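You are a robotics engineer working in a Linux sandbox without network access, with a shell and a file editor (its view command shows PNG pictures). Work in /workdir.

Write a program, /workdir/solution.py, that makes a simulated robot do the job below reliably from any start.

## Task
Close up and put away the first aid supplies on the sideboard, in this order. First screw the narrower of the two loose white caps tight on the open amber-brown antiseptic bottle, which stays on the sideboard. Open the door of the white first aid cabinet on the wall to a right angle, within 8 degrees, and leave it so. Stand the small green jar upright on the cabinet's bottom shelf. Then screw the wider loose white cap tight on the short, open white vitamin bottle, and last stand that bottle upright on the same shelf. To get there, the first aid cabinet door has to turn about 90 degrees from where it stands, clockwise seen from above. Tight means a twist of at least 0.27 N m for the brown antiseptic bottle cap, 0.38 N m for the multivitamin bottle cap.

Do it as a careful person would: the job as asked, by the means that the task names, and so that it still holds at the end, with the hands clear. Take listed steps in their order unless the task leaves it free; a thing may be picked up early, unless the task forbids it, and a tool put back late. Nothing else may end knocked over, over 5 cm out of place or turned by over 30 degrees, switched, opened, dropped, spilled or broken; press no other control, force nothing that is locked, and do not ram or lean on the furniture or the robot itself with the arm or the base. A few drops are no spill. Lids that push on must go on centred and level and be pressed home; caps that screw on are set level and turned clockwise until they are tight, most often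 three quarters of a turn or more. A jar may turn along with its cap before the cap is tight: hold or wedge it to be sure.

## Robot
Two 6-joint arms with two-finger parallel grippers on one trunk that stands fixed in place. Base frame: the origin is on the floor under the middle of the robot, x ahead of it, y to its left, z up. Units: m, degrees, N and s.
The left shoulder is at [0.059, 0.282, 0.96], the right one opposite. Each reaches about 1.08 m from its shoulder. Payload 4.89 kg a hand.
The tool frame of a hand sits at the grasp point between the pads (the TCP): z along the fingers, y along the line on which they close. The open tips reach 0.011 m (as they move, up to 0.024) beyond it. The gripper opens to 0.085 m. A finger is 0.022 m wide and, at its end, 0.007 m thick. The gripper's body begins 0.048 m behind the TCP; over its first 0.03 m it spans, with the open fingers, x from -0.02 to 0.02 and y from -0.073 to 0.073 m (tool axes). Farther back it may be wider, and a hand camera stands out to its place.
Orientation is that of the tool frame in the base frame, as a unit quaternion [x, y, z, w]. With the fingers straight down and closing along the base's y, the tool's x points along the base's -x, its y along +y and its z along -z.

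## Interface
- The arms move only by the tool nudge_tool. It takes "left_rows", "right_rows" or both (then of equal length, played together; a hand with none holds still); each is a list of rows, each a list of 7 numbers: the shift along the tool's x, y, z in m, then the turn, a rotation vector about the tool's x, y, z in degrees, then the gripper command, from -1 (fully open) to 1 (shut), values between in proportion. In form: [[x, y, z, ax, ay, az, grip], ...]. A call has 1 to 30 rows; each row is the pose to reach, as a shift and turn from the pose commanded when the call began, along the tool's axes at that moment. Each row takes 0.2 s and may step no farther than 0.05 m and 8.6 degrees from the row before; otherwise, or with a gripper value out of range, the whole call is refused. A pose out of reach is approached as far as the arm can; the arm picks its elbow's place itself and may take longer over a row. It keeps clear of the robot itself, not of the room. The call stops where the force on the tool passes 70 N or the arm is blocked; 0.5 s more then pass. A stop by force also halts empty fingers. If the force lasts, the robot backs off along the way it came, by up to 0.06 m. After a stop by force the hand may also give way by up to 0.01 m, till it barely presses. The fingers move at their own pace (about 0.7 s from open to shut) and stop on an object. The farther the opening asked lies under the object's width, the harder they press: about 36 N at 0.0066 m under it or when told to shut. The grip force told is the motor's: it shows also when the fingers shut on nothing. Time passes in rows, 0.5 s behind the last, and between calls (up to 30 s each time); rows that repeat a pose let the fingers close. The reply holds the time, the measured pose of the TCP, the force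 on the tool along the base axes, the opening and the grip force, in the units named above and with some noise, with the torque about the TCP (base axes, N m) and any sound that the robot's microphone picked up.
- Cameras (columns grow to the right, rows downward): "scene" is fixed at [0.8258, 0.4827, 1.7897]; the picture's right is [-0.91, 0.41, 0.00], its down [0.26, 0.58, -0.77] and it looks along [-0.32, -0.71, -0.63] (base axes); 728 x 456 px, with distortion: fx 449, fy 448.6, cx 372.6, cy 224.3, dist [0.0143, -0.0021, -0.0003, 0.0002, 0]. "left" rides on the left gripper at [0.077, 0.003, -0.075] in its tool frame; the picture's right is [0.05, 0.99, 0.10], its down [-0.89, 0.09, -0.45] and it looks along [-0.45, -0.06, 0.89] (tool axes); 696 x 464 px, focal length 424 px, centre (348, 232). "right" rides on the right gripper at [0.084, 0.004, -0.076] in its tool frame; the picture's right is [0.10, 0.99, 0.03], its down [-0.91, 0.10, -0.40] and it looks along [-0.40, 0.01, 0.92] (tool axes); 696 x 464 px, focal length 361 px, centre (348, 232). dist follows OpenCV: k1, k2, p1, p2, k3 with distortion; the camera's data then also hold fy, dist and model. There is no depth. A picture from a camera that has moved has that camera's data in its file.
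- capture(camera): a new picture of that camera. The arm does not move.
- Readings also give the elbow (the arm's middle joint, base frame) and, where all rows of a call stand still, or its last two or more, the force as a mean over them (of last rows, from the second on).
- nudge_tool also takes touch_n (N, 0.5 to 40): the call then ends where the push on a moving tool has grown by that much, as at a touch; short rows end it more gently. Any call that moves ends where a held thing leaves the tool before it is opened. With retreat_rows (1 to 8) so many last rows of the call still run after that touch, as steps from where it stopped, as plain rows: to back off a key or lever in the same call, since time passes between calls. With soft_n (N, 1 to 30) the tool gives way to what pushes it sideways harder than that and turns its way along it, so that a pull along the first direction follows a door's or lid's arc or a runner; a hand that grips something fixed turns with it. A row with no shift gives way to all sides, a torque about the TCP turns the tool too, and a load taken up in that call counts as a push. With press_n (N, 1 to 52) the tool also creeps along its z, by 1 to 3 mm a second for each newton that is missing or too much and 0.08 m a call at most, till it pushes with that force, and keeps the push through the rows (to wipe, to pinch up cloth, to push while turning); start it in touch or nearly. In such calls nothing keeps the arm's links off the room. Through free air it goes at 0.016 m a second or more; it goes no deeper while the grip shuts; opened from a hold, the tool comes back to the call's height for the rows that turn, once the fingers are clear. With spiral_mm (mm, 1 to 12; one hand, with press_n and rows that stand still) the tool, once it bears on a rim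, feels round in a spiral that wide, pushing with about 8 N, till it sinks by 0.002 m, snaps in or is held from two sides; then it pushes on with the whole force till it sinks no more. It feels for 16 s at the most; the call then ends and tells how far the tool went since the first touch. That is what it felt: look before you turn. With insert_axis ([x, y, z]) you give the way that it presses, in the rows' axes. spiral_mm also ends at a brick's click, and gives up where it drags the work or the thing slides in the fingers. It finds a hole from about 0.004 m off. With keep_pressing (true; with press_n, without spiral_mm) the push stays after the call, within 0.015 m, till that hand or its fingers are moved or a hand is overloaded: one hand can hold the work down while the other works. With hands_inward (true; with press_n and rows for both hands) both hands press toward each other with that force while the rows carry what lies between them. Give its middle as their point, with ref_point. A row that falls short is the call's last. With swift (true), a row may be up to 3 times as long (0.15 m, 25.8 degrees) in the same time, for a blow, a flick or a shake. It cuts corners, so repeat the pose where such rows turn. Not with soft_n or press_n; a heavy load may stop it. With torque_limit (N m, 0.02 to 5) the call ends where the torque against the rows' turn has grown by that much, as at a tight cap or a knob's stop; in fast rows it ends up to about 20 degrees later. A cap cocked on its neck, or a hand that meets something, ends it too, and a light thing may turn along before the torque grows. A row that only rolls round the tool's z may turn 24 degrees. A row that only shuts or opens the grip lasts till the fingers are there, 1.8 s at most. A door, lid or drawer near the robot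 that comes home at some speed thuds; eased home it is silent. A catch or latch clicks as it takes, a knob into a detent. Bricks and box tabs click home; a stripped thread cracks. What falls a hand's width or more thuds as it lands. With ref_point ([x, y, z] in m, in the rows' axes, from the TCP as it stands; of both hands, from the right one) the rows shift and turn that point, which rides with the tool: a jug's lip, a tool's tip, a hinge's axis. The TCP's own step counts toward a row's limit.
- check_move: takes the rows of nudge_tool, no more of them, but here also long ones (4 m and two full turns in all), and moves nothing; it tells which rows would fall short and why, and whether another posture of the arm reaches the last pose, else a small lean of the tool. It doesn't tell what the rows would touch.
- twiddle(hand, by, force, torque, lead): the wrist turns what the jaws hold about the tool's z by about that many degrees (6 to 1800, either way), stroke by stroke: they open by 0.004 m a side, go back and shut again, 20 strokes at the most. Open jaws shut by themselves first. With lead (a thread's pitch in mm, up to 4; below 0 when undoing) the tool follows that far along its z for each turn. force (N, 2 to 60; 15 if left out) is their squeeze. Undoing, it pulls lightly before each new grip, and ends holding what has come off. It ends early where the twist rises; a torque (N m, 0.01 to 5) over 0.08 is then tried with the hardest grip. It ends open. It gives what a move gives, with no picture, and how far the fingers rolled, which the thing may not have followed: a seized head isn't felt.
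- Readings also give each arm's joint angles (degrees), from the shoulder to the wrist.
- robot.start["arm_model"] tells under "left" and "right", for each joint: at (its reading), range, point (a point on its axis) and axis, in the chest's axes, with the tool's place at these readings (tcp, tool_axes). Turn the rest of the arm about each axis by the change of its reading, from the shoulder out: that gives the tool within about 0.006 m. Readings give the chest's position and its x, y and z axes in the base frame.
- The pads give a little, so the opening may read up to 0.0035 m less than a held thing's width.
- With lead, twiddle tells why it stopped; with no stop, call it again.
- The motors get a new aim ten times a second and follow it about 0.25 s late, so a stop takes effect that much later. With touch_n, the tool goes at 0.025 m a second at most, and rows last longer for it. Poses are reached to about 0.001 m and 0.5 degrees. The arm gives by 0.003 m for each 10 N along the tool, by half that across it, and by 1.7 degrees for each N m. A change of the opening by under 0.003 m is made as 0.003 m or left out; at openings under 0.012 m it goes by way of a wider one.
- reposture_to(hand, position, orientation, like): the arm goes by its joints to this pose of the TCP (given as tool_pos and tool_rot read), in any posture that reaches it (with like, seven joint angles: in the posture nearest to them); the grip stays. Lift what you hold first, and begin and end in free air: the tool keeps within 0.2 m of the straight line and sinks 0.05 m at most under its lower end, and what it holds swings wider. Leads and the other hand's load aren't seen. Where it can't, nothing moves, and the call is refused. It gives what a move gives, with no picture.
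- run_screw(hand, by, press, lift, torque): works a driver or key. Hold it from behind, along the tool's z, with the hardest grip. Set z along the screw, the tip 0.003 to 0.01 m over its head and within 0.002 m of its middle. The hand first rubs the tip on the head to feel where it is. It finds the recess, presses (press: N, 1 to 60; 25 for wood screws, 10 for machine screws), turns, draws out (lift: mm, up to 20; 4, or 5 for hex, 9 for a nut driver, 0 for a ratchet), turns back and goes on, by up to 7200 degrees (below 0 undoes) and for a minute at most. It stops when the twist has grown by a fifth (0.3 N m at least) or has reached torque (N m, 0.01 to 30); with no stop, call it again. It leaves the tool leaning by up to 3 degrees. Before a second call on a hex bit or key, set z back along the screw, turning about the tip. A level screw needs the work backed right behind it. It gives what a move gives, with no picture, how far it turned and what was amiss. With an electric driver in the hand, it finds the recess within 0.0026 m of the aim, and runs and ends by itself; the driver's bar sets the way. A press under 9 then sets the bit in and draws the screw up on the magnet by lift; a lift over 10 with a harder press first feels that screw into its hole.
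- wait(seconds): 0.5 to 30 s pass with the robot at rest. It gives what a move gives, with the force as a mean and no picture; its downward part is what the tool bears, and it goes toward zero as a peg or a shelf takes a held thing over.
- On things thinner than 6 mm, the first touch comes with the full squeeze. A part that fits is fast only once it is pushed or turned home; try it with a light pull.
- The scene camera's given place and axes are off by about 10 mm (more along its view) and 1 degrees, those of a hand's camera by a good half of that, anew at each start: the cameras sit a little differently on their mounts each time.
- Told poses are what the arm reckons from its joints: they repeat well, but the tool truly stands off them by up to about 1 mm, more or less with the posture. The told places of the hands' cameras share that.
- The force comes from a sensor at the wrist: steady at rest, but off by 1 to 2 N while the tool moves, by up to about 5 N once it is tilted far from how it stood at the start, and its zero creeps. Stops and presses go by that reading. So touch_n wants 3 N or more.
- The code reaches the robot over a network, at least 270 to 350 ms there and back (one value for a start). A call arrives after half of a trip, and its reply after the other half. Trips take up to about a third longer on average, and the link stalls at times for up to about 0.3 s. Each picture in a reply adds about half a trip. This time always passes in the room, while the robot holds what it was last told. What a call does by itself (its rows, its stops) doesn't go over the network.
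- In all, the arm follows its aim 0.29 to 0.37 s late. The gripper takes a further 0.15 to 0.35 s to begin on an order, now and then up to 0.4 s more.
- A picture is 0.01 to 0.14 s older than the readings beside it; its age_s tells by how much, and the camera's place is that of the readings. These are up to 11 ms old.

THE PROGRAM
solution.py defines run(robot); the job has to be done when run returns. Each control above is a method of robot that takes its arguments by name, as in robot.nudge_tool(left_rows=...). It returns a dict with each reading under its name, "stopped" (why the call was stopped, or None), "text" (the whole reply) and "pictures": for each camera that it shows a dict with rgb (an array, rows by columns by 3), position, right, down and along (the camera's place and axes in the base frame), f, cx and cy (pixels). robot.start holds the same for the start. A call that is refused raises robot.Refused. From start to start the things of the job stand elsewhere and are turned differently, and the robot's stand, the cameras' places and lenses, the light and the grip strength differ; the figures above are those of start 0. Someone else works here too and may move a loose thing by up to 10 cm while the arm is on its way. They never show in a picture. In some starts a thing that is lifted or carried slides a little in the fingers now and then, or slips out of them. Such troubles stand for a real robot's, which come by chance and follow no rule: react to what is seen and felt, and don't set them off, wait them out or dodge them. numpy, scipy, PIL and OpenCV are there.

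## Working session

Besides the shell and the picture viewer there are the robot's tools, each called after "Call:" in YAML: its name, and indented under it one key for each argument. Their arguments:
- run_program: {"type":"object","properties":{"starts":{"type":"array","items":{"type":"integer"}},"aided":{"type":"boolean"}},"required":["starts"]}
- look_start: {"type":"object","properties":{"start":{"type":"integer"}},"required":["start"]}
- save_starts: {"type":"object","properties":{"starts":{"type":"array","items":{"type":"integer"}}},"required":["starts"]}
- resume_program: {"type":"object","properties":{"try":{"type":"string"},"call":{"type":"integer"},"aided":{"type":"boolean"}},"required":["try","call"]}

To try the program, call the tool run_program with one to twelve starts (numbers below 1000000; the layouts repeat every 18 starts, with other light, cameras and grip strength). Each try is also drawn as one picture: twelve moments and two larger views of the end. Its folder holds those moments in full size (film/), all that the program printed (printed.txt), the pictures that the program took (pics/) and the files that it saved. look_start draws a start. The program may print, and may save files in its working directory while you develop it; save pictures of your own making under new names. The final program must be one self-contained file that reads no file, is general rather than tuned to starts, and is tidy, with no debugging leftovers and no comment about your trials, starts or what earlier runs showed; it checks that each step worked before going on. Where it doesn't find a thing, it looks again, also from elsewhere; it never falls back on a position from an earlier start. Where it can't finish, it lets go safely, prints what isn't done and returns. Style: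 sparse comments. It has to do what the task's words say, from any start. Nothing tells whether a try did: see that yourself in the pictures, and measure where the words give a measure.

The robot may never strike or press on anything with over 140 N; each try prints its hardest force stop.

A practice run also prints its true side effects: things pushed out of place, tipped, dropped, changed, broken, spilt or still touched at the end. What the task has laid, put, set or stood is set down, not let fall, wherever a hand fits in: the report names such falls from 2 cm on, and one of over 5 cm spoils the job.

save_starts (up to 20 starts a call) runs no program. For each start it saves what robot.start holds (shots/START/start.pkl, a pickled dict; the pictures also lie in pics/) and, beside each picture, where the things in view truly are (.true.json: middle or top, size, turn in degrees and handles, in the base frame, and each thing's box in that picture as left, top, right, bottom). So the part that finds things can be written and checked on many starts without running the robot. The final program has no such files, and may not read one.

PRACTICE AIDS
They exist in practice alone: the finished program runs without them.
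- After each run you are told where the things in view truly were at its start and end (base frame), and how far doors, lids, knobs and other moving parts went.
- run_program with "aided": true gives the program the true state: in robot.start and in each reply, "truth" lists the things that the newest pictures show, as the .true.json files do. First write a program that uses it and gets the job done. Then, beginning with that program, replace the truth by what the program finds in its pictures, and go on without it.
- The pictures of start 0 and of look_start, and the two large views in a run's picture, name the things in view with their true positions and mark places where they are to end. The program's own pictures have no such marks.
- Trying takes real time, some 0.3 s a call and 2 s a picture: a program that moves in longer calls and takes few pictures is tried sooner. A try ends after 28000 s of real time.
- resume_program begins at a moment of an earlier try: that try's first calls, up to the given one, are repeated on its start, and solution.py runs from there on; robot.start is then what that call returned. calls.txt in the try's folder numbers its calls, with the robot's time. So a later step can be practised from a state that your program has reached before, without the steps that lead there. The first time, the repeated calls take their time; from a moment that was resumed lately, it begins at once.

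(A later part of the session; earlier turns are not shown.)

```bash
cd /workdir && cat src/p6_job.py
```

```text
# ---------------------------------------------------------------- the job

# Where each camera looks from, at what, and where the top of its picture points.
TABLE_LOOKS = {"left": (((-0.45, 0.75, 0.45), (-0.25, 0.65, 0), (-1, 0, 0)),
                        ((-0.36, 0.55, 0.42), (-0.2, 0.35, 0), (-0.5, 1, 0)),
                        ((-0.55, 0.35, 0.45), (-0.22, 0.33, 0), (-1, 0, 0)),
                        ((-0.38, 0.3, 0.42), (-0.12, 0.33, 0), (-1, -0.5, 0))),
               "right": (((-0.33, -0.1, 0.4), (-0.2, 0.15, 0), (-0.4, -1, 0)),
                         ((-0.38, 0.15, 0.45), (-0.26, 0.16, 0), (-1, 0, 0)),
                         ((-0.4, 0.45, 0.45), (-0.26, 0.48, 0), (-1, 0.5, 0)),
                         ((-0.6, 0.15, 0.38), (-0.2, 0.25, 0), (-1, 0, 0)))}
DOOR_LOOKS = {"left": ((-0.72, 0.45, 0.5), (-0.15, 0.2, 0.53), -LEFT),
              "right": ((-0.72, 0.0, 0.5), (-0.15, 0.2, 0.53), -LEFT)}
OPEN_DOOR_LOOK = ((-0.75, -0.05, 0.5), (-0.25, 0.33, 0.5), -LEFT)
SHELF_LOOK = ((-0.5, 0.2, 0.44), (-0.08, 0.25, 0.37), -LEFT)

SQUEEZE, ON_RIM, ATTEMPTS = 0.013, 0.004, 5


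class Job(Driver):
    def __init__(self, robot):
        super().__init__(robot)
        self.turned, self.tight, self.shelved = {BROWN_THREAD: 0, VITAMIN_THREAD: 0}, set(), {}
        self.tours, self.dropped = 0, set()
        self.trail = []  # earlier places of the antiseptic bottle, each with the turn that restores it

    def steps(self):
        return [("finding the supplies", self.survey),
                ("capping the antiseptic bottle", lambda: self.cap(BROWN_THREAD)),
                ("leaving the antiseptic bottle in its place", self.put_back),
                ("getting the jar within reach", lambda: self.plan(Planner.staging, JAR, VITAMIN_THREAD.closed)),
                ("opening the cabinet", self.open_door),
                ("finding room on the shelf", self.check_shelf),
                ("putting the green jar away", lambda: self.shelve(JAR, VITAMIN_THREAD.closed)),
                ("capping the vitamin bottle", lambda: self.cap(VITAMIN_THREAD)),
                ("putting the vitamin bottle away", lambda: self.shelve(VITAMIN_THREAD.closed)),
                ("checking that the door still stands open", self.open_door)]

    def attempt(self, step):
        for count in range(ATTEMPTS):
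            try:
                if count and self.room.hinge is not None:
                    self.recover()
                return step()
            except (Trouble, self.robot.Refused) as trouble:
                NOTE("trouble", self, trouble)
                if count == ATTEMPTS - 1:
                    raise

    # Looking

    def tour(self, with_door=False):
        """Pictures of the sideboard and the door; later tours take them from other places."""
        table, door, stray = [], [], 0.04 * (self.tours > 0)
        self.tours += 1
        for arm in self.arms:
            self.park(self.other(arm))
            table += [self.look(arm, eye + RANDOM.normal(size=3) * (stray, stray, 0), *aim)
                      for eye, *aim in TABLE_LOOKS[arm.name]]
            door += [self.look(arm, *DOOR_LOOKS[arm.name])] if with_door else []
        return list(filter(None, table)), list(filter(None, door))

    def survey(self):
        if self.arms[0].rest is None:
            self.move_frame(find_sideboard(self.views))
        for arm in self.arms:
            arm.rest = resting_joints(arm, self.other(arm), self.room)
        table, door = self.tour(with_door=True)
        corrections, points = calibrate(self.views[:2] + table + door)
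        self.views = table + door
        self.mounts = {name: mount @ corrections[name] for name, mount in self.mounts.items()}
        self.move_frame(refine_sideboard([self.place(view) for view in self.views], points))
        self.woods = wood_tones(table)
        self.room = replace(self.room, hinge=find_cabinet(door))
        self.views = door
        if self.find_things(table):
            self.recover()

    def find_things(self, views):
        """Map the sideboard anew. Gives the states of the things that lie on their side, None for upturned caps."""
        views = [self.place(view).mask(*self.room.door_balls()) for view in views]
        things = {JAR: find_thing(views, JAR)}
        for thread in self.turned:
            things |= find_bottle(views, thread, thread in self.tight)
        things = {shape: foot for shape, foot in things.items() if shape not in self.shelved}
        doubtful = [shape for shape, foot in things.items() if foot is None or shape in self.dropped]
        fallen = {shape: state for shape in doubtful if (state := find_fallen(views, shape)) is not None}
        things = {shape: foot for shape, foot in things.items() if foot is not None}
        upturned = {cap: None for cap in CAPS
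                    if cap in things and shading(views, cap, make_pose(place=things[cap])) > 0.05}
        things |= {shape: state[:3] for shape, state in fallen.items()}
        ends = [(shape, apply(yaw_pose(state[3], state[:3]), share * shape.height * AHEAD))
                for shape, state in fallen.items() for share in (-0.3, 0.4)]
        clutter = distance_field(map_clutter(views, [*things.items(), *ends]))
        self.room = replace(self.room, things=things | self.shelved, clutter=clutter)
        NOTE("things", self)
        NOTE("fallen", list((upturned | fallen).values()))
        return upturned | fallen

    def clear_hands(self):
        for arm in sorted(self.arms, key=lambda arm: -arm.pose[2, 3]):
            if arm.pose[2, 3] < 0.18:
                self.back_off(arm, shifted(arm.aim, vector(0, 0, np.linspace(0, 0.2 - arm.pose[2, 3], 12))))
        for arm in self.arms * 2:
            with suppress(NoWay):
                self.park(arm)

    def recover(self):
        """Look again, and right whatever has fallen over, a quarter turn at a time."""
        for _ in range(ATTEMPTS):
            self.clear_hands()
            self.check_door()
            fallen = self.find_things(self.tour()[0])
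            if not fallen:
                return
            self.dropped.update(fallen)
            with suppress(Trouble):
                self.transfer(*self.plan(Planner.tipping, *fallen.popitem()))
        raise Trouble("something that has fallen over cannot be stood up")

    def look_with_either(self, look, name):
        for arm in self.arms[::-1]:
            self.park(self.other(arm))
            if view := self.look(arm, *look):
                return view
        raise Trouble(f"the {name} cannot be seen")

    def sight(self, view, shape, foot, stance=np.eye(4)):
        """Where a picture shows a thing that ought to be at this place."""
        ray = unit(foot + shape.height / 2 * UP - view.eye)
        pose, agreement = fit_thing([view], shape, shifted(stance, foot), rise=0.0032 * (abs(ray[2]) < 0.3))
        NOTE("sight", self, view, shape, pose, agreement, foot)
        _, rival = fit_thing([view], shape, shifted(stance, foot), span=0.024)
        error = (pose[:3, 3] - stance[:3, 3] - foot) * (1, 1, 0)
        if agreement < max(0.42, rival - 0.08) or is_gone(view, shape, foot + error, stance):
            raise Trouble(f"the {shape.name} is not where it should be")
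        # A level view tells distance poorly, so small shifts along it are not believed.
        along, doubt = unit(ray * (1, 1, 0)), 0.004 * ramp(abs(ray[2]), 0.6, 0.2)
        return foot + error - along * np.clip(error @ along, -doubt, doubt)

    # Handling

    def holds(self, arm, radius):
        return 1.62 * radius < arm.width < 2 * radius + 0.004

    def clasp(self, arm, radius, name):
        self.set_opening(arm, 2 * radius - SQUEEZE)
        if not self.holds(arm, radius):
            NOTE("clasp", arm.width, 2 * radius)
            raise Trouble(f"the {arm.name} hand has missed the {name}")

    @contextmanager
    def hand_at(self, hand, state):
        """Move in from the standoff; let go and draw back afterwards, whatever happens."""
        arm = hand.arm
        try:
            self.line(arm, hand.pose(state, STANDOFF - 0.02), hand.pose(state))
            yield state
        finally:
            self.set_opening(arm, hand.opening)
            away = np.linalg.inv(hand.pose(state)) @ hand.pose(state, np.linspace(0, STANDOFF, 8))
            self.back_off(arm, arm.aim @ away)

    def reach(self, move, foot=None):
        arm, shape = move.grip.arm, move.grip.shape
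        self.travel(arm, move.grip.joints(move.start, STANDOFF), move.grip.opening)
        view = self.capture(arm, close_up=True)
        expected = self.room.where(shape) if foot is None else foot
        foot = self.sight(view, shape, expected, move.grip.stance_in(move.start))
        for other, place in self.room.things.items():
            if other is not shape and is_gone(view, other, place):
                raise Trouble(f"the {other.name} has been moved")
        return self.hand_at(move.grip, np.append(foot, move.start[3]))

    @contextmanager
    def carrying(self, grip, legs):
        """Grip a thing and carry it, checking the grip as it rises. After trouble it is brought back."""
        arm, shape = grip.arm, grip.shape
        space = Planner(self.arms, self.room).carrying(grip)
        parts = [paced(arm, *leg, pace=0.6) for leg in legs]
        self.clasp(arm, grip.radius, shape.name)
        width = arm.width
        try:
            NOTE("held", self, grip)
            for rows, (_, to_joints) in zip(parts, legs):
                if len(rows):
                    self.follow(arm, rows, space if to_joints is np.asarray else None)
                if abs(arm.width - width) > 0.003:
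                    raise Trouble(f"the {shape.name} has slipped")
            NOTE("held", self, grip)
            yield
            if not self.holds(arm, grip.radius):
                raise Trouble(f"the {shape.name} has slipped out")
        except (Trouble, self.robot.Refused):
            NOTE("held", self, grip)
            self.dropped.add(shape)
            self.read(self.robot.wait(seconds=0.5))
            if self.holds(arm, grip.radius):
                self.bring_back(space, np.vstack(parts), 0.04 if abs(arm.width - width) > 0.003 else 0.02)
            raise

    def bring_back(self, space, rows, lift):
        """Retrace a carry, keeping that far over its start, and lower the thing till it stands."""
        arm = space.arm
        start = arm.forward(rows[0])
        rows = rows[np.linalg.norm(rows - arm.joints, axis=1).argmin()::-1]
        poses = arm.forward(rows)
        lacking = start[2, 3] + lift - poses[:, 2, 3]
        higher = arm.inverse(shifted(poses, vector(0, 0, lacking)), posture_of(rows[-1]))
        rows = np.where((lacking[:, None] > 0) & np.isfinite(higher[lacking > 0]).all(), higher, rows)
        with suppress(Trouble, self.robot.Refused):
            if self.line(arm, arm.forward(rows[0]), touch_n=10):
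                return
            self.follow(arm, rows, space)
        if arm.width > arm.opening + 0.002:
            self.creep(arm, shifted(arm.aim, (start[2, 3] - 0.007 - arm.aim[2, 3]) * UP), touch_n=4)

    def set_down(self, move, state):
        grip, arm, shape, legs = move.arrival or move.grip, move.grip.arm, move.grip.shape, move.legs(state)
        into_cabinet, tracked = move.goal[2] > 0, shape.name == BROWN.name
        if into_cabinet:
            legs[-1][0].pop()
        try:
            with self.carrying(grip, legs):
                if into_cabinet and self.creep(arm, grip.pose(move.path[-1]), touch_n=5):
                    raise Trouble(f"the {shape.name} has met the cabinet")
                if not self.creep(arm, grip.pose(raised(move.goal, -0.009)), touch_n=4):
                    raise Trouble(f"the {shape.name} finds no footing")
        finally:
            now = grip.state(arm.pose, move.goal)
            if tracked:
                self.trail = [earlier + (0, 0, 0, state[3] - now[3]) for earlier in self.trail + [state * (1, 1, 0, 0)]]
        NOTE("lower", ((now - move.goal) * 1000)[:3].round(1))
        self.room = self.room.with_thing(shape, (*now[:2], move.goal[2]))
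        if into_cabinet:
            self.shelved[shape] = self.room.where(shape)
        return now

    def transfer(self, move):
        arm, shape = move.grip.arm, move.grip.shape
        self.park(self.other(arm))
        with self.reach(move) as state:
            stance = (move.arrival or move.grip).stance_in(self.set_down(move, state))
        foot = self.sight(self.capture(arm, close_up=True), shape, self.room.where(shape), stance)
        self.room = self.room.with_thing(shape, foot)

    def plan(self, step, *details):
        """The moves of a step, after making the shifts that prepare it."""
        plan = first(step(Planner(self.arms, self.room), *details) for _ in range(3))
        NOTE("plan", plan)
        if plan is None:
            raise Trouble("no free way was found")
        for move in plan[0]:
            self.transfer(move)
        return plan[1]

    # Capping

    def cap(self, thread):
        if thread in self.tight:
            return
        bring, *fetches, turn = self.plan(Planner.capping, thread)
        holder, bottle = bring.grip.arm, bring.grip.shape
        self.park(self.other(holder))
        with self.reach(bring) as state:
            if bring.path:
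                state = self.set_down(bring, state)
                self.set_opening(holder, bring.grip.opening)
            self.clasp(holder, bottle.radius, bottle.name)
            self.room = self.room.with_thing(bottle, bring.grip.state(holder.pose, state)[:3] * (1, 1, 0))
            for fetch in fetches:
                with self.reach(fetch) as lying:
                    self.seat(thread, fetch, lying)
            neck = self.room.where(thread.closed) + thread.level(self.turned[thread]) * UP
            with self.reach(turn, neck) as seated:
                self.screw(thread, turn, seated[:2])
            self.tight.add(thread)
            if thread is BROWN_THREAD and bring.path:
                self.park(self.other(holder))
                self.set_down(bring.undone(thread.closed), state)

    def seat(self, thread, move, state):
        """Carry a cap over its bottle, see how both stand, and feel it down onto the neck."""
        grip, arm = move.grip, move.grip.arm
        with self.carrying(grip, move.legs(state)):
            view = self.capture(arm, close_up=True)
            foot = self.room.where(thread.bottle)
            bottle, agreement = fit_thing([view], thread.bottle, make_pose(place=foot))
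            NOTE("sight", self, view, thread.bottle, bottle, agreement, foot)
            held = arm.pose @ np.linalg.inv(grip.local)
            cap, certainty = fit_thing([view], thread.cap, held, (0.0024, 0.001, 0.0016))
            NOTE("sight", self, view, thread.cap, cap, certainty, held[:3, 3])

            def over_neck(trust):
                """The bottle is where the other hand has it or, with full trust, where the picture shows it."""
                x, y, _ = foot + trust * (bottle[:3, 3] - foot) + certainty * (held - cap)[:3, 3]
                return grip.pose(np.array([x, y, thread.bottle.height + 0.008, move.goal[3]]))

            def proud():
                return grip.state(arm.pose, move.goal)[2] - thread.seat

            self.line(arm, over_neck(ramp(agreement, 0.25, 0.55)))
            for press, next_trust in ((4, 0), (4, 1), (4, 0.5), (8, 0.5)):
                touched = self.creep(arm, shifted(arm.aim, -(proud() + 0.008) * UP), touch_n=4)
                NOTE("touch", ((grip.state(arm.pose, move.goal)[:3] - foot - thread.seat * UP) * 1000).round(1))
                if proud() > ON_RIM:
                    self.play(arm, [arm.aim] * 3, press_n=press, spiral_mm=7, insert_axis=(-arm.aim[2, :3]).tolist())
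                    NOTE("spiral", ((grip.state(arm.pose, move.goal)[:3] - foot - thread.seat * UP) * 1000).round(1))
                if proud() < ON_RIM or self.line(arm, shifted(arm.aim, 0.004 * UP), over_neck(next_trust), touch_n=8):
                    break
            if proud() > ON_RIM or not touched:
                raise Trouble(f"the {thread.cap.name} does not go onto the neck")
            foot = grip.state(arm.pose, move.goal)[:3] * (1, 1, 0)
        self.room = self.room.without(thread.bottle, thread.cap).with_thing(thread.closed, foot)
        self.turned[thread] = 0

    def screw(self, thread, move, axis):
        """Turn a cap stroke by stroke till it is tight. One that binds early is backed off first."""
        grip, arm = move.grip, move.grip.arm
        helix, sweep = np.array([0, 0, -PITCH / (2 * np.pi), -1]), move.start[3] - move.goal[3]
        for _ in range(int(8 * np.pi / sweep)):
            start = np.array([*axis, thread.level(self.turned[thread]), move.start[3]])
            stroke = start + np.outer(np.arange(0, sweep + DEG, 5 * DEG), helix)
            self.regrip(grip, stroke, 0)
            idle = arm.torque[2]
            binds = self.play(arm, grip.pose(stroke[1:]), torque_limit=0.2) or arm.torque[2] - idle > 0.2
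            now = grip.state(arm.pose, stroke.mean(0))
            self.turned[thread] += start[3] - now[3]
            if binds and self.turned[thread] < 120 * DEG:
                NOTE("cocked", round(self.turned[thread] / DEG), (arm.torque[2] - idle).round(2))
                self.follow(arm, paced(arm, [now, start], grip.joints))
                self.regrip(grip, stroke, -1)
                self.play(arm, grip.pose(stroke[::-1]), torque_limit=1)
                self.turned[thread] = 0
            elif binds and self.tighten(arm, now[:3], idle + 2 * thread.twist):
                NOTE("tight", round(self.turned[thread] / DEG), now[2].round(4), (arm.torque[2] - idle).round(2))
                return
            # The sideways pull at the end of a stroke points towards the true axis.
            pull = arm.force
            self.set_opening(arm, grip.opening)
            axis = axis + np.clip(0.0003 * (pull - arm.force)[:2], -0.003, 0.003)
            NOTE("pull", (pull - arm.force).round(1), axis.round(4))
        raise Trouble(f"the {thread.cap.name} does not get tight")

    def regrip(self, grip, stroke, end):
        self.set_opening(grip.arm, grip.opening)
        self.follow(grip.arm, paced(grip.arm, [grip.state(grip.arm.pose, stroke.mean(0)), stroke[end]], grip.joints))
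        self.clasp(grip.arm, grip.shape.radius, grip.shape.name)

    def tighten(self, arm, centre, torque):
        for _ in range(10):
            if arm.torque[2] <= torque:
                self.play(arm, [yaw_pose(-2 * DEG, centre) @ shifted(arm.aim, -centre)])
        return arm.torque[2] > torque

    def put_back(self):
        """Return the antiseptic bottle to its place and heading, by way of earlier places if need be."""
        bottle = BROWN_THREAD.closed
        for _ in range(3):
            if not self.trail or (np.linalg.norm(self.room.where(bottle) - self.trail[0][:3]) < 0.03
                                  and abs(wrapped(self.trail[0][3])) < 15 * DEG):
                return
            self.transfer(*self.plan(Planner.returning, bottle, self.trail))
        raise Trouble(f"the {bottle.name} is not back in its place")

    # The cabinet

    def check_door(self):
        if self.room.door:
            view = self.look_with_either(OPEN_DOOR_LOOK if self.room.door > 45 * DEG else DOOR_LOOKS["right"], "door")
            self.room = replace(self.room, door=find_door_angle(view, self.room.hinge, self.room.door))
            NOTE("angle", (self.room.door / DEG).round(1), view.eye.round(2))

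    def open_door(self):
        for _ in range(5):
            self.check_door()
            if abs(self.room.door - DOOR_TARGET) < 4 * DEG:
                return
            swing = Planner(self.arms, self.room).opening(DOOR_TARGET)
            if swing is None:
                raise Trouble("no hand can swing the door")
            NOTE("swing", swing[0].arm.name, swing[0].posture, swing[0].pushes, (swing[1][[0, -1]] / DEG).round().tolist())
            self.swing_door(*swing)
        raise Trouble("the door does not stay at a right angle")

    def swing_door(self, swing, states):
        arm, shares = swing.arm, eased(3 * len(states) + 4) * (len(states) - 1)
        rows = np.column_stack([np.interp(shares, range(len(states)), column) for column in states.T])
        poses = swing.pose(rows)
        self.park(self.other(arm))
        self.travel(arm, swing.joints(states[0], STANDOFF), swing.opening)
        with self.hand_at(swing, states[0]):
            if not swing.pushes:
                self.clasp(arm, KNOB_RADIUS, "knob")
            try:
                self.play(arm, poses)
            finally:
                reached = np.linalg.norm(poses[:, :3, 3] - arm.pose[:3, 3], axis=1).argmin()
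                self.room = replace(self.room, door=rows[reached, 0])

    def check_shelf(self):
        view = self.look_with_either(SHELF_LOOK, "shelf")
        self.room = replace(self.room, shelf_boxes=shelf_contents(view, self.room.hinge))
        NOTE("shelf", view.eye.round(2), [(round(low[1], 3), round(top[1], 3)) for low, top in self.room.shelf_boxes])

    def shelve(self, shape, later=None):
        if shape in self.shelved:
            view = self.look_with_either(SHELF_LOOK, "shelf")
            self.shelved[shape] = self.sight(view, shape, self.shelved.pop(shape))
        else:
            self.transfer(*self.plan(Planner.shelving, shape, later))


def run(robot):
    job = Job(robot)
    steps = job.steps()
    try:
        while steps:
            job.attempt(steps[0][1])
            steps.pop(0)
        print("Both bottles are capped, the cabinet stands open and the supplies are on its bottom shelf.")
    except (Trouble, robot.Refused) as trouble:
        print(f"Stopped: {trouble}. Not done: {', '.join(name for name, _ in steps)}.")
```

```bash
cd /workdir && cat src/p4_plans.py
```

```text
# ---------------------------------------------------------------- planning

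POSTURES = {(1, 1): 0, (-1, 1): 0.1, (1, -1): 1, (-1, -1): 1}
YAWS = np.arange(-180, 180, 10) * DEG
STANDOFF, LIFT, EXTRA_MOVE, DOOR_TARGET = 0.07, 0.01, 2.5, 91 * DEG

# Ways to take each thing: (pitch of the hand in degrees, camera above or below, height, cost).
CAP_GRIPS = ((90, -1, 0.0025, 0), (80, -1, 0.0044, 0.4), (70, -1, 0.0062, 0.9), (55, -1, 0.0086, 2.0),
             (80, 1, 0.0044, 0.5), (70, 1, 0.0062, 1.0), (55, 1, 0.0086, 2.1),
             (45, 1, 0.0103, 4), (45, -1, 0.0103, 4))
BROWN_GRIPS = ((3, 1, 0.06, 0), (12, 1, 0.048, 0), (10, 1, 0.075, 0.3), (24, 1, 0.045, 0.2), (30, 1, 0.072, 0.5),
               (28, -1, 0.058, 0), (22, -1, 0.075, 0.2), (35, -1, 0.072, 0.2))
VITAMIN_GRIPS = ((8, 1, 0.05, 0), (15, 1, 0.04, 0), (25, 1, 0.045, 0.3), (28, -1, 0.051, 0.1),
                 (36, -1, 0.038, 0.1), (24, -1, 0.057, 0.4))
JAR_GRIPS = ((21, 1, 0.027, 0), (30, 1, 0.022, 0), (37, -1, 0.025, 0.1), (48, -1, 0.022, 0), (60, 1, 0.024, 0.2),
             (80, -1, 0.024, 0.2), (29, -1, 0.023, 0.3))
GRIPS = {BROWN: BROWN_GRIPS, BROWN_THREAD.closed: BROWN_GRIPS, NARROW_CAP: CAP_GRIPS, JAR: JAR_GRIPS,
         VITAMIN: VITAMIN_GRIPS, VITAMIN_THREAD.closed: (*VITAMIN_GRIPS, (15, 1, 0.09, 3)), WIDE_CAP: CAP_GRIPS}


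@dataclass(frozen=True, eq=False)
class Grip:
    """How a hand holds a thing. A state is the thing's foot and the hand's heading: x, y, z, yaw."""
    arm: Arm
    posture: tuple
    shape: Shape
    local: np.ndarray
    radius: float
    cost: float
    fallen: bool = False

    @property
    def opening(self):
        return round(2 * self.shape.radius + 0.014, 3)

    @cached_property
    def load(self):
        levels = np.linspace(0.006, self.shape.height - 0.003, int(self.shape.height / 0.03) + 2)
        centres = np.vstack([circle(self.shape.radius - 0.005, z, LOAD_RING) for z in levels])
        return np.column_stack([apply(np.linalg.inv(self.local), centres), np.full(len(centres), 0.007)])

    @property
    def stance(self):
        return self.shape.fallen if self.fallen else np.eye(4)

    def stance_in(self, state):
        return yaw_pose(state[3] * self.fallen) @ self.stance

    def pose(self, states, back=0.0):
        held = yaw_pose(states[..., 3], states[..., :3]) @ self.stance
        return held @ self.local @ make_pose(place=-vector(0, 0, back))

    def joints(self, states, back=0.0):
        return self.arm.inverse(self.pose(states, back), self.posture)

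    def state(self, pose, near):
        held = pose @ np.linalg.inv(self.stance @ self.local)
        return np.append(held[:3, 3], near[3] + wrapped(np.arctan2(held[1, 0], held[0, 0]) - near[3]))


@dataclass(frozen=True)
class Move:
    """A thing is taken at `start`, carried along `path` and lowered to `goal`.

    Where it arrives in another posture, the joints of `change` replace the first leg of the path.
    """
    grip: Grip
    start: np.ndarray
    path: list
    goal: np.ndarray
    arrival: Grip = None
    change: list = None

    def legs(self, start):
        lift = ([start, self.path[0]], self.grip.joints)
        if self.change is None:
            return [lift, (self.path[:], self.grip.joints)]
        return [lift, (self.change, np.asarray), (self.path[1:], self.arrival.joints)]

    def undone(self, shape):
        return Move(replace(self.grip, shape=shape), self.goal, self.path[::-1], self.start)


@dataclass(frozen=True)
class Swing:
    """A hand moves the door by its knob or pushes its inside. A state is door angle and slant."""
    arm: Arm
    posture: tuple
    hinge: np.ndarray
    pushes: bool
    roll: int

    def pose(self, states, back=0.0):
        angle, slant = states[..., 0], states[..., 1]
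        if self.pushes:
            touch = vector(DOOR_THICKNESS + 0.011 * np.abs(np.sin(slant)) + 0.4 * back, 0.04 - DOOR_WIDTH, 0.06)
            at, behind = yaw_pose(slant + np.pi, touch), tip_reach(0) + 0.3 * back
        else:
            at, behind = yaw_pose(slant, KNOB), 0.01 + back
        hand = make_pose(np.column_stack([self.roll * LEFT, self.roll * UP, AHEAD]), vector(-behind, 0, 0))
        return yaw_pose(-angle, self.hinge) @ at @ hand

    def joints(self, states, back=0.0):
        return self.arm.inverse(self.pose(states, back), self.posture)

    @property
    def opening(self):
        return NARROW if self.pushes else 0.05


@lru_cache(None)
def grips_of(shape, arm):
    grips = []
    for posture, (pitch, camera, height, cost) in itertools.product(POSTURES, GRIPS[shape]):
        z = vector(np.cos(pitch * DEG), 0, -np.sin(pitch * DEG))
        x = camera * np.cross(z, LEFT)
        behind = tip_reach(2 * shape.radius) * z - 0.008 * z[0] ** 2 * AHEAD if shape in CAPS else 0.007 * z
        local = make_pose(np.column_stack([x, np.cross(z, x), z]), height * UP - behind)
        radius = shape.radius_at(height + np.array([-0.006, 0])).max()
        grips.append(Grip(arm, posture, shape, local, radius, cost + POSTURES[posture]))
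    return grips


def grips_for(shape, arms):
    return [grip for arm in arms for grip in grips_of(shape, arm)]


def headings(feet, yaws=YAWS):
    feet = np.reshape(feet, (-1, 3))
    return np.column_stack([np.repeat(feet, len(yaws), 0), np.tile(yaws, len(feet))])


def raised(states, by):
    return states + (0, 0, by, 0)


def way_in(goals, lift=LIFT):
    """States that lead from outside the cabinet to just over the goals."""
    inward = vector(np.cos(goals[..., 3]), np.sin(goals[..., 3]), 0) @ np.eye(3, 4)
    return np.linspace(raised(goals, lift) - 0.09 * inward, raised(goals, lift), 5)


def wrapped(angle):
    return (angle + np.pi) % (2 * np.pi) - np.pi


def strain(gaps, joints):
    """Cost of poses that are close to something or to a singularity; infinite where not free."""
    cost = (3 * ramp(gaps, 0.02, 0.003) ** 2 + ramp(np.abs(joints[..., 4]), 25 * DEG, 12 * DEG)
            + ramp(joints[..., 2], 30 * DEG, 14 * DEG)
            + ramp(np.minimum(joints - JOINT_LOW, JOINT_HIGH - joints) - JOINT_RESERVE, 5 * DEG, 0).max(-1))
    return np.where(gaps > 0.003, cost, np.inf)


def run_strain(space, joints, door=None):
    """Strain of short runs of poses, which lie along the first axis."""
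    gaps = np.where(np.abs(np.diff(joints, axis=0)).max((0, -1)) < 0.6, 1.0, -1.0)
    for row in joints:
        gaps = np.minimum(gaps, space.clearance(np.where(gaps[..., None] > 0.003, row, np.nan), door))
    return strain(gaps, joints).max(0)


def pairs(grip, starts, taking, goals, leaving, turn=None):
    """For each goal the cheapest start, with that turn between them if one is given: (cost, grip, start, goal)."""
    best, usable = np.argsort(taking)[:min(np.isfinite(taking).sum(), 300)], np.isfinite(leaving)
    if not len(best):
        return []
    starts, goals = starts[best], goals[usable]
    sweep = cdist(grip.joints(goals), grip.joints(starts), "chebyshev")
    total = (grip.cost + leaving[usable, None] + taking[best] + np.where(sweep < 2.4, 0.4 * sweep, np.inf)
             + 2 * cdist(goals[:, :3], starts[:, :3]))
    if turn is not None:
        total[np.abs(wrapped(goals[:, 3:] - starts[:, 3] - turn)) > 6 * DEG] = np.inf
    starts = starts[total.argmin(1)]
    goals = np.column_stack([goals[:, :3], starts[:, 3] + wrapped(goals[:, 3] - starts[:, 3])])
    return [(cost, grip, start, goal) for cost, start, goal in zip(total.min(1), starts, goals) if cost < np.inf]


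class Planner:
    """Works out how to do each step in a given room, with idle arms at rest.

    A plan is a list of shifts on the sideboard that prepare the step, and a list of the step's own moves.
    """

    def __init__(self, arms, room):
        self.arms, self.room = arms, room
        self.ease, self.shifts = lru_cache(self.ease), lru_cache(self.shifts)

    def within(self, room):
        return Planner(self.arms, room)

    def after(self, *moves):
        things = {**self.room.things, **{move.grip.shape: move.goal[:3] for move in moves}}
        return self.within(replace(self.room, things=things))

    def space(self, arm, width, room=None, beside=None, **options):
        other = self.arms[arm is self.arms[0]]
        return Space(arm, room or self.room, width, beside or other.balls(other.rest, tool_balls(NARROW)), **options)

    def access(self, grip, states, beside=None):
        """Strain of bringing the open hand round a thing, or of drawing it back."""
        space = self.space(grip.arm, grip.opening, self.room.without(grip.shape), beside, low=True)
        return run_strain(space, grip.joints(states, np.linspace(0, STANDOFF, 4)[:, None]))

    def carrying(self, grip, beside=None):
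        return self.space(grip.arm, 2 * grip.shape.radius, self.room.without(grip.shape), beside,
                          load=grip.load, low=True, lean=(180 if grip.fallen or grip.shape in CAPS else 70) * DEG)

    def reachable(self, hand, state, room=None, beside=None):
        space = self.space(hand.arm, hand.opening, room, beside)
        return joint_path(space, hand.arm.rest, hand.joints(state, STANDOFF), quick=True) is not None

    def lifted(self, grip, state, height, beside=None):
        """The state straight above another, as near to that height as there is room."""
        states = state + np.outer(np.linspace(LIFT, np.clip(height, LIFT, 0.1), 19), np.eye(4)[2])
        gaps = self.carrying(grip, beside).clearance(grip.joints(states))
        free = np.logical_and.accumulate(gaps > min(gaps[0] - 0.001, 0.014))
        return states[-1 if free.all() else max(free.sum() - 3, 0)]

    def route(self, grip, start, goal, ending=None, beside=None):
        """A move that lifts the thing no higher than it must; else None."""
        if np.allclose(start, goal):
            free = self.reachable(grip, goal, self.room.with_thing(grip.shape, goal[:3]))
            return Move(grip, start, [], goal) if free else None
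        ending = ending or [raised(goal, LIFT)]
        lifted, last = self.lifted(grip, start, ending[0][2], beside), ending[0]
        for extra in (0, 0.04, 0.16):
            low = np.minimum.reduce([lifted, last, (0.04 - TABLE_DEPTH, 0.04, 1, 9)]) - (0, 0, 0, 0.9)
            high = np.maximum.reduce([lifted, last, (-0.1, 0.5, 0, -9)]) + (0, 0, extra, 0.9)
            search = Search(self.carrying(grip, beside), low, high, (1, 1, 1, 0.3), grip.joints)
            if path := search.path(lifted, last, (0.016, 0.007), 120):
                free = all(self.reachable(grip, end, self.room.with_thing(grip.shape, end[:3]), beside)
                           for end in (start, goal))
                return Move(grip, start, path + ending[1:], goal) if free else None
        return None

    def reposturing(self, grip, start, goal, ending, arrival):
        """A move for a closed thing, during which it tilts or the arm changes its posture; else None."""
        lifted, space = self.lifted(grip, start, ending[0][2]), self.carrying(grip)
        change = first(joint_path(replace(space, low=False, lean=share * space.lean),
                                  grip.joints(lifted), arrival.joints(ending[0])) for share in (0.6, 1))
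        if change and self.reachable(grip, start, self.room.with_thing(grip.shape, start[:3])):
            return Move(grip, start, [lifted] + ending, goal, arrival, change)
        return None

    def ease(self, shape, fallen=False):
        """States of a thing where it stands and at all free spots, and their strain for each grip."""
        feet = grid(np.arange(0.012 + shape.radius - TABLE_DEPTH, -0.15, 0.025), np.arange(0.04, 0.58, 0.03), [0])
        gaps = self.room.without(shape).loose_distance(feet[:, None] + vector(0, 0, [0.005, 0.05, 0.1]))
        states = headings(np.vstack([self.room.where(shape), feet[gaps.min(1) > shape.radius + 0.015]]))
        brink = 1.2 * ramp(np.minimum(states[:, 0] + TABLE_DEPTH, states[:, 1]) - shape.radius, 0.06, 0.01)
        grips = [replace(grip, fallen=True) if fallen else grip for grip in grips_for(shape, self.arms)]
        return states, {grip: self.access(grip, states) + brink for grip in grips}

    def shifts(self, shape):
        """For each free spot, the ways to bring a thing there."""
        (states, ease), ways = self.ease(shape), {}
        for grip, costs in ease.items():
            for option in pairs(grip, states[:len(YAWS)], costs[:len(YAWS)], states, costs):
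                ways.setdefault(tuple(option[3][:3]), []).append(option)
        return ways

    def takings(self, shape, mover):
        """As `ease`, but with what it costs the planner `mover` to shift the thing to each spot first."""
        states, ease = self.ease(shape)
        extra = [min((option[0] for option in mover.shifts(shape).get(tuple(foot), [])), default=np.inf)
                 for foot in states[len(YAWS)::len(YAWS), :3]]
        extra = np.repeat(np.append(0, np.add(extra, EXTRA_MOVE)), len(YAWS))
        return states, {grip: costs + extra for grip, costs in ease.items()}

    def shift(self, shape, foot, turn=None):
        """A list of the move, if one is needed, that brings a thing to a place; None if none can."""
        if np.array_equal(foot, self.room.things[shape]):
            return []
        starts, goals, options = headings(self.room.things[shape]), headings(foot), []
        for grip in grips_for(shape, self.arms):
            taking, leaving = self.access(grip, starts), self.access(grip, goals)
            options += cheapest(pairs(grip, starts, taking, goals, leaving, turn), 1)
        move = first(self.route(*option[1:]) for option in cheapest(options, 4))
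        return move and [move]

    def returning(self, shape, trail):
        """The plan to bring a thing to the first within reach of these places, each with its turn."""
        moves = first(self.shift(shape, earlier[:3], earlier[3]) for earlier in trail)
        return moves and ([], moves)

    def tipping(self, shape, lying):
        """The plan to stand up a thing that lies in this state; with None, to lay an upturned one on its side."""
        (goals, ease), options = self.ease(shape, lying is None), []
        if lying is None:
            onward = np.roll(np.min(list(ease.values()), 0).reshape(-1, len(YAWS)), len(YAWS) // 2, 1).ravel()
            starts = headings(self.room.where(shape))
        else:
            starts, onward = lying[None], 0
        for (arrival, leaving), posture in itertools.product(ease.items(), POSTURES):
            grip = replace(arrival, posture=posture, fallen=not arrival.fallen)
            sweep = np.nan_to_num(cdist(arrival.joints(goals), grip.joints(starts), "chebyshev"))
            costs = (self.access(grip, starts) + (leaving + onward)[:, None] + sweep
                     + 2 * cdist(goals[:, :3], starts[:, :3]))
            goal, start = np.unravel_index(costs.argmin(), costs.shape)
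            lopsided = abs((grip.stance - arrival.stance)[2] @ grip.local[:, 2])
            cost = costs.min() + 3 * lopsided + POSTURES[posture] + (posture != arrival.posture)
            options.append((cost, grip, starts[start], goals[goal], arrival))
        top = min(2.5 * shape.height, 0.08)
        move = first(self.reposturing(grip, start, goal, [self.lifted(arrival, goal, top), raised(goal, LIFT)], arrival)
                     for _, grip, start, goal, arrival in cheapest(options, 12))
        return move and ([], [move])

    def shelf_ease(self, shape):
        """States of a thing on the bottom shelf, and for each grip the strain of putting it there."""
        places = grid(shape.radius + np.array([0.031, 0.04]), np.arange(-0.32, -0.05, 0.0075), [SHELF_TOP])
        goals, ease = headings(self.room.hinge + places, np.arange(-54, 55, 6) * DEG), {}
        for grip in grips_for(shape, self.arms):
            release = self.access(grip, raised(goals, 0.002))
            joints = np.where(np.isfinite(release)[:, None], grip.joints(way_in(goals)), np.nan)
            ease[grip] = (release + run_strain(self.carrying(grip), joints)) / 2
        return goals, ease

    def entry(self, grip, goal):
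        """The way into the cabinet, as high as there is room, in case the thing hangs low in the fingers."""
        lifts = np.linspace(LIFT, 0.024, 5)
        ways = np.stack([way_in(goal, lift) for lift in lifts], 1)
        return list(ways[[0, -1], np.argmin(run_strain(self.carrying(grip), grip.joints(ways)) - 150 * lifts)])

    def shelving(self, shape, later=None, mover=None):
        """The plan to stand a thing on the bottom shelf, leaving a good place for a later one."""
        mover, options, crowding = mover or self, [], 0
        (starts, takings), (goals, ease) = self.takings(shape, mover), self.shelf_ease(shape)
        if later:
            others, costs = self.shelf_ease(later)
            costs = np.min([grip.cost + strains for grip, strains in costs.items()], 0)
            apart = np.abs(goals[:, 1:2] - others[:, 1])
            crowding = np.minimum((costs + np.interp(apart, (0, 0.075, 0.09), (50, 2, 0))).min(1), 50)
        for (arrival, leaving), variety in itertools.product(ease.items(), (0, 1, 1, 2)):
            leaving, spice = leaving + crowding, variety * (1 + 3 * RANDOM.random(len(starts)))
            options += cheapest(pairs(arrival, starts, takings[arrival] + spice, goals, leaving), 1)
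            for grip, taking in takings.items():
                if grip.arm is arrival.arm and np.array_equal(grip.local, arrival.local):
                    options.append((3 * EXTRA_MOVE + grip.cost + (taking + spice).min() + leaving.min(),
                                    grip, starts[(taking + spice).argmin()], goals[leaving.argmin()], arrival))
        for _, grip, start, goal, *arrival in cheapest(options, 16):
            ending = self.entry(*arrival or [grip], goal)
            move = (self.reposturing if arrival else self.route)(grip, start, goal, ending, *arrival)
            if move and (shifts := mover.shift(shape, start[:3])) is not None:
                return shifts, [move]
        return None

    def staging(self, shape, later):
        """The plan for the shelf with its shifts made now, before the open door is in their way."""
        return self.within(replace(self.room, door=DOOR_TARGET)).shelving(shape, later, self)

    def turning(self, thread, grip, foot, beside):
        """The best clockwise stroke round a bottle's axis: (cost, grip, start, end)."""
        states = headings(foot + thread.seat * UP)
        joints = grip.joints(states + np.outer([-0.003, 0, 0], np.eye(4)[2])[:, None], [[0], [0.03], [STANDOFF]])
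        room = self.room.without(thread.cap)
        costs = run_strain(self.space(grip.arm, grip.opening, room, beside), joints)
        steady = np.abs(joints[0] - np.roll(joints[0], -1, 0)).max(-1) < 0.6
        ahead = np.maximum.accumulate([np.roll(np.where(steady, costs, np.inf), k) for k in range(14)])
        totals = (ahead + 18 / np.arange(0.01, 14)[:, None])[3:]
        steps, best = np.unravel_index(totals.argmin(), totals.shape)
        end = states[best] - (0, 0, 0, (steps + 3) * (YAWS[1] - YAWS[0]))
        return totals.min() + 2 * grip.cost, grip, states[best], end

    def capping(self, thread):
        """The plan to bring a bottle where both hands have room, to fetch its cap if loose, and to turn it."""
        capped = thread.closed in self.room.things
        bottle = thread.closed if capped else thread.bottle
        states, takings = self.takings(bottle, self)
        holds = [option for options in self.shifts(bottle).values() for option in options]
        for grip, costs in takings.items():
            holds += [(cost + grip.cost, grip, state, state) for cost, state in zip(costs, states) if cost < np.inf]
        bare, feet = self.within(self.room.without(bottle)), states[::len(YAWS), :3]
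        lying = None if capped else headings(self.room.where(thread.cap))
        over, fetchers, screwers, headroom = headings(feet + thread.seat * UP, YAWS[::4]), {}, {}, {}
        for holder, screwer in (self.arms, self.arms[::-1]):
            grips = grips_of(thread.cap, screwer)
            fetchers[holder] = [grip for grip in grips if not capped and np.isfinite(bare.access(grip, lying)).any()]
            costs = np.array([3 * grip.cost + bare.access(grip, over).reshape(len(feet), -1).min(1) for grip in grips])
            for foot, cost in zip(feet, costs.T):
                screwers[holder, tuple(foot)] = [grips[k] for k in np.argsort(cost)[:8] if cost[k] < np.inf]
                headroom[holder, tuple(foot)] = cost.min() if capped or fetchers[holder] else np.inf
        holds = [(cost + headroom[grip.arm, tuple(goal[:3])] - 0.4 * RANDOM.gumbel(), cost, grip, start, goal)
                 for cost, grip, start, goal in holds]
        found = []
        for _, cost, hold, start, goal in cheapest(holds, 400):
            beside = hold.arm.balls(hold.joints(goal), tool_balls(2 * bottle.radius))
            turns = cheapest([bare.turning(thread, grip, goal[:3], beside)
                              for grip in screwers[hold.arm, tuple(goal[:3])]], 1)
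            held, seats = self.within(self.room.with_thing(bottle, goal[:3])), headings(goal[:3] + thread.seat * UP)
            fetches = [(0,)] if capped and turns else []
            for grip in fetchers[hold.arm] if turns else []:
                if np.isfinite(taking := held.access(grip, lying, beside)).any():
                    fetches += pairs(grip, lying, taking, seats, bare.access(grip, seats, beside))
            for fetch in cheapest(fetches, 1):
                found.append((cost + fetch[0] + turns[0][0], (hold, start, goal), fetch[1:], turns[0][1:], beside))
            if len(found) > 40:
                break
        return first(self.capping_moves(*option[1:]) for option in cheapest(found, 12))

    def capping_moves(self, hold, fetch, turn, beside):
        moves, (screw, begin, end) = [self.route(*hold)], turn
        if fetch and all(moves):
            grip, take, seat = fetch
            hover = grip.state(grip.pose(seat, STANDOFF), seat)
            moves.append(self.after(*moves).route(grip, take, seat, [hover], beside))
        if not all(moves) or not self.after(*moves).reachable(screw, begin, None, beside):
            return None
        shifts = self.shift(moves[0].grip.shape, moves[0].start[:3])
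        return None if shifts is None else (shifts, moves + [Move(screw, begin, [], end)])

    def swings(self, start, end):
        """Ways to turn the door from one angle towards another: (cost, swing, states)."""
        angles = np.linspace(start, end, int(abs(end - start) / (5 * DEG)) + 2)
        slants = np.arange(-70, 71, 7) * DEG
        states, options = grid(angles, slants).reshape(len(angles), -1, 2), []
        for arm, posture, pushes, roll in itertools.product(self.arms, POSTURES, (False, end > start > 0.3), (1, -1)):
            swing = Swing(arm, posture, self.room.hinge, pushes, roll)
            space, joints = self.space(arm, swing.opening), swing.joints(states)
            door = angles[:, None] + 2 * DEG * pushes
            along = (strain(space.clearance(joints, door), joints) + slants ** 2) / len(angles)
            if not np.isfinite(along[0]).any():
                continue
            ends = run_strain(space, swing.joints(states, np.linspace(0, STANDOFF, 4)[:, None, None]), door) / 3
            costs, paths = POSTURES[posture] + pushes + ends[0] + slants ** 2, states[0][:, None]
            for k in range(1, len(angles)):
                change = np.abs(slants[:, None] - slants)
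                smooth = (np.abs(joints[k][:, None] - joints[k - 1]).max(-1) < 0.4) & (change < 8 * DEG)
                totals = np.where(smooth, costs + 0.5 * change, np.inf)
                costs = totals.min(1) + along[k]
                paths = np.concatenate([paths[totals.argmin(1)], states[k][:, None]], 1)
                best = np.argmin(costs + ends[k])
                options.append((costs[best] + ends[k, best], swing, paths[best]))
        return cheapest(options, len(options))

    def opening(self, target):
        """The next swing of the door: all the way, or to where another swing can finish."""
        def usable(swing, states):
            return all(self.reachable(swing, state, replace(self.room, door=state[0])) for state in states[[0, -1]])

        @lru_cache(None)
        def finish(angle):
            whole = [option for option in self.swings(angle, target) if option[2][-1, 0] == target]
            return first(option for option in whole[:4] if usable(*option[1:])) or (np.inf,)

        if finish(self.room.door)[1:]:
            return finish(self.room.door)[1:]
        parts = [(cost + finish(states[-1, 0])[0], swing, states) for cost, swing, states
                 in self.swings(self.room.door, target) if len(states) % 2 and states[-1, 0] < target - 0.2]
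        return first(option[1:] for option in cheapest(parts, 6) if usable(*option[1:]))


def cheapest(options, count):
    return sorted((option for option in options if option[0] < np.inf), key=lambda option: option[0])[:count]


def first(results):
    return next(filter(None, results), None)
```

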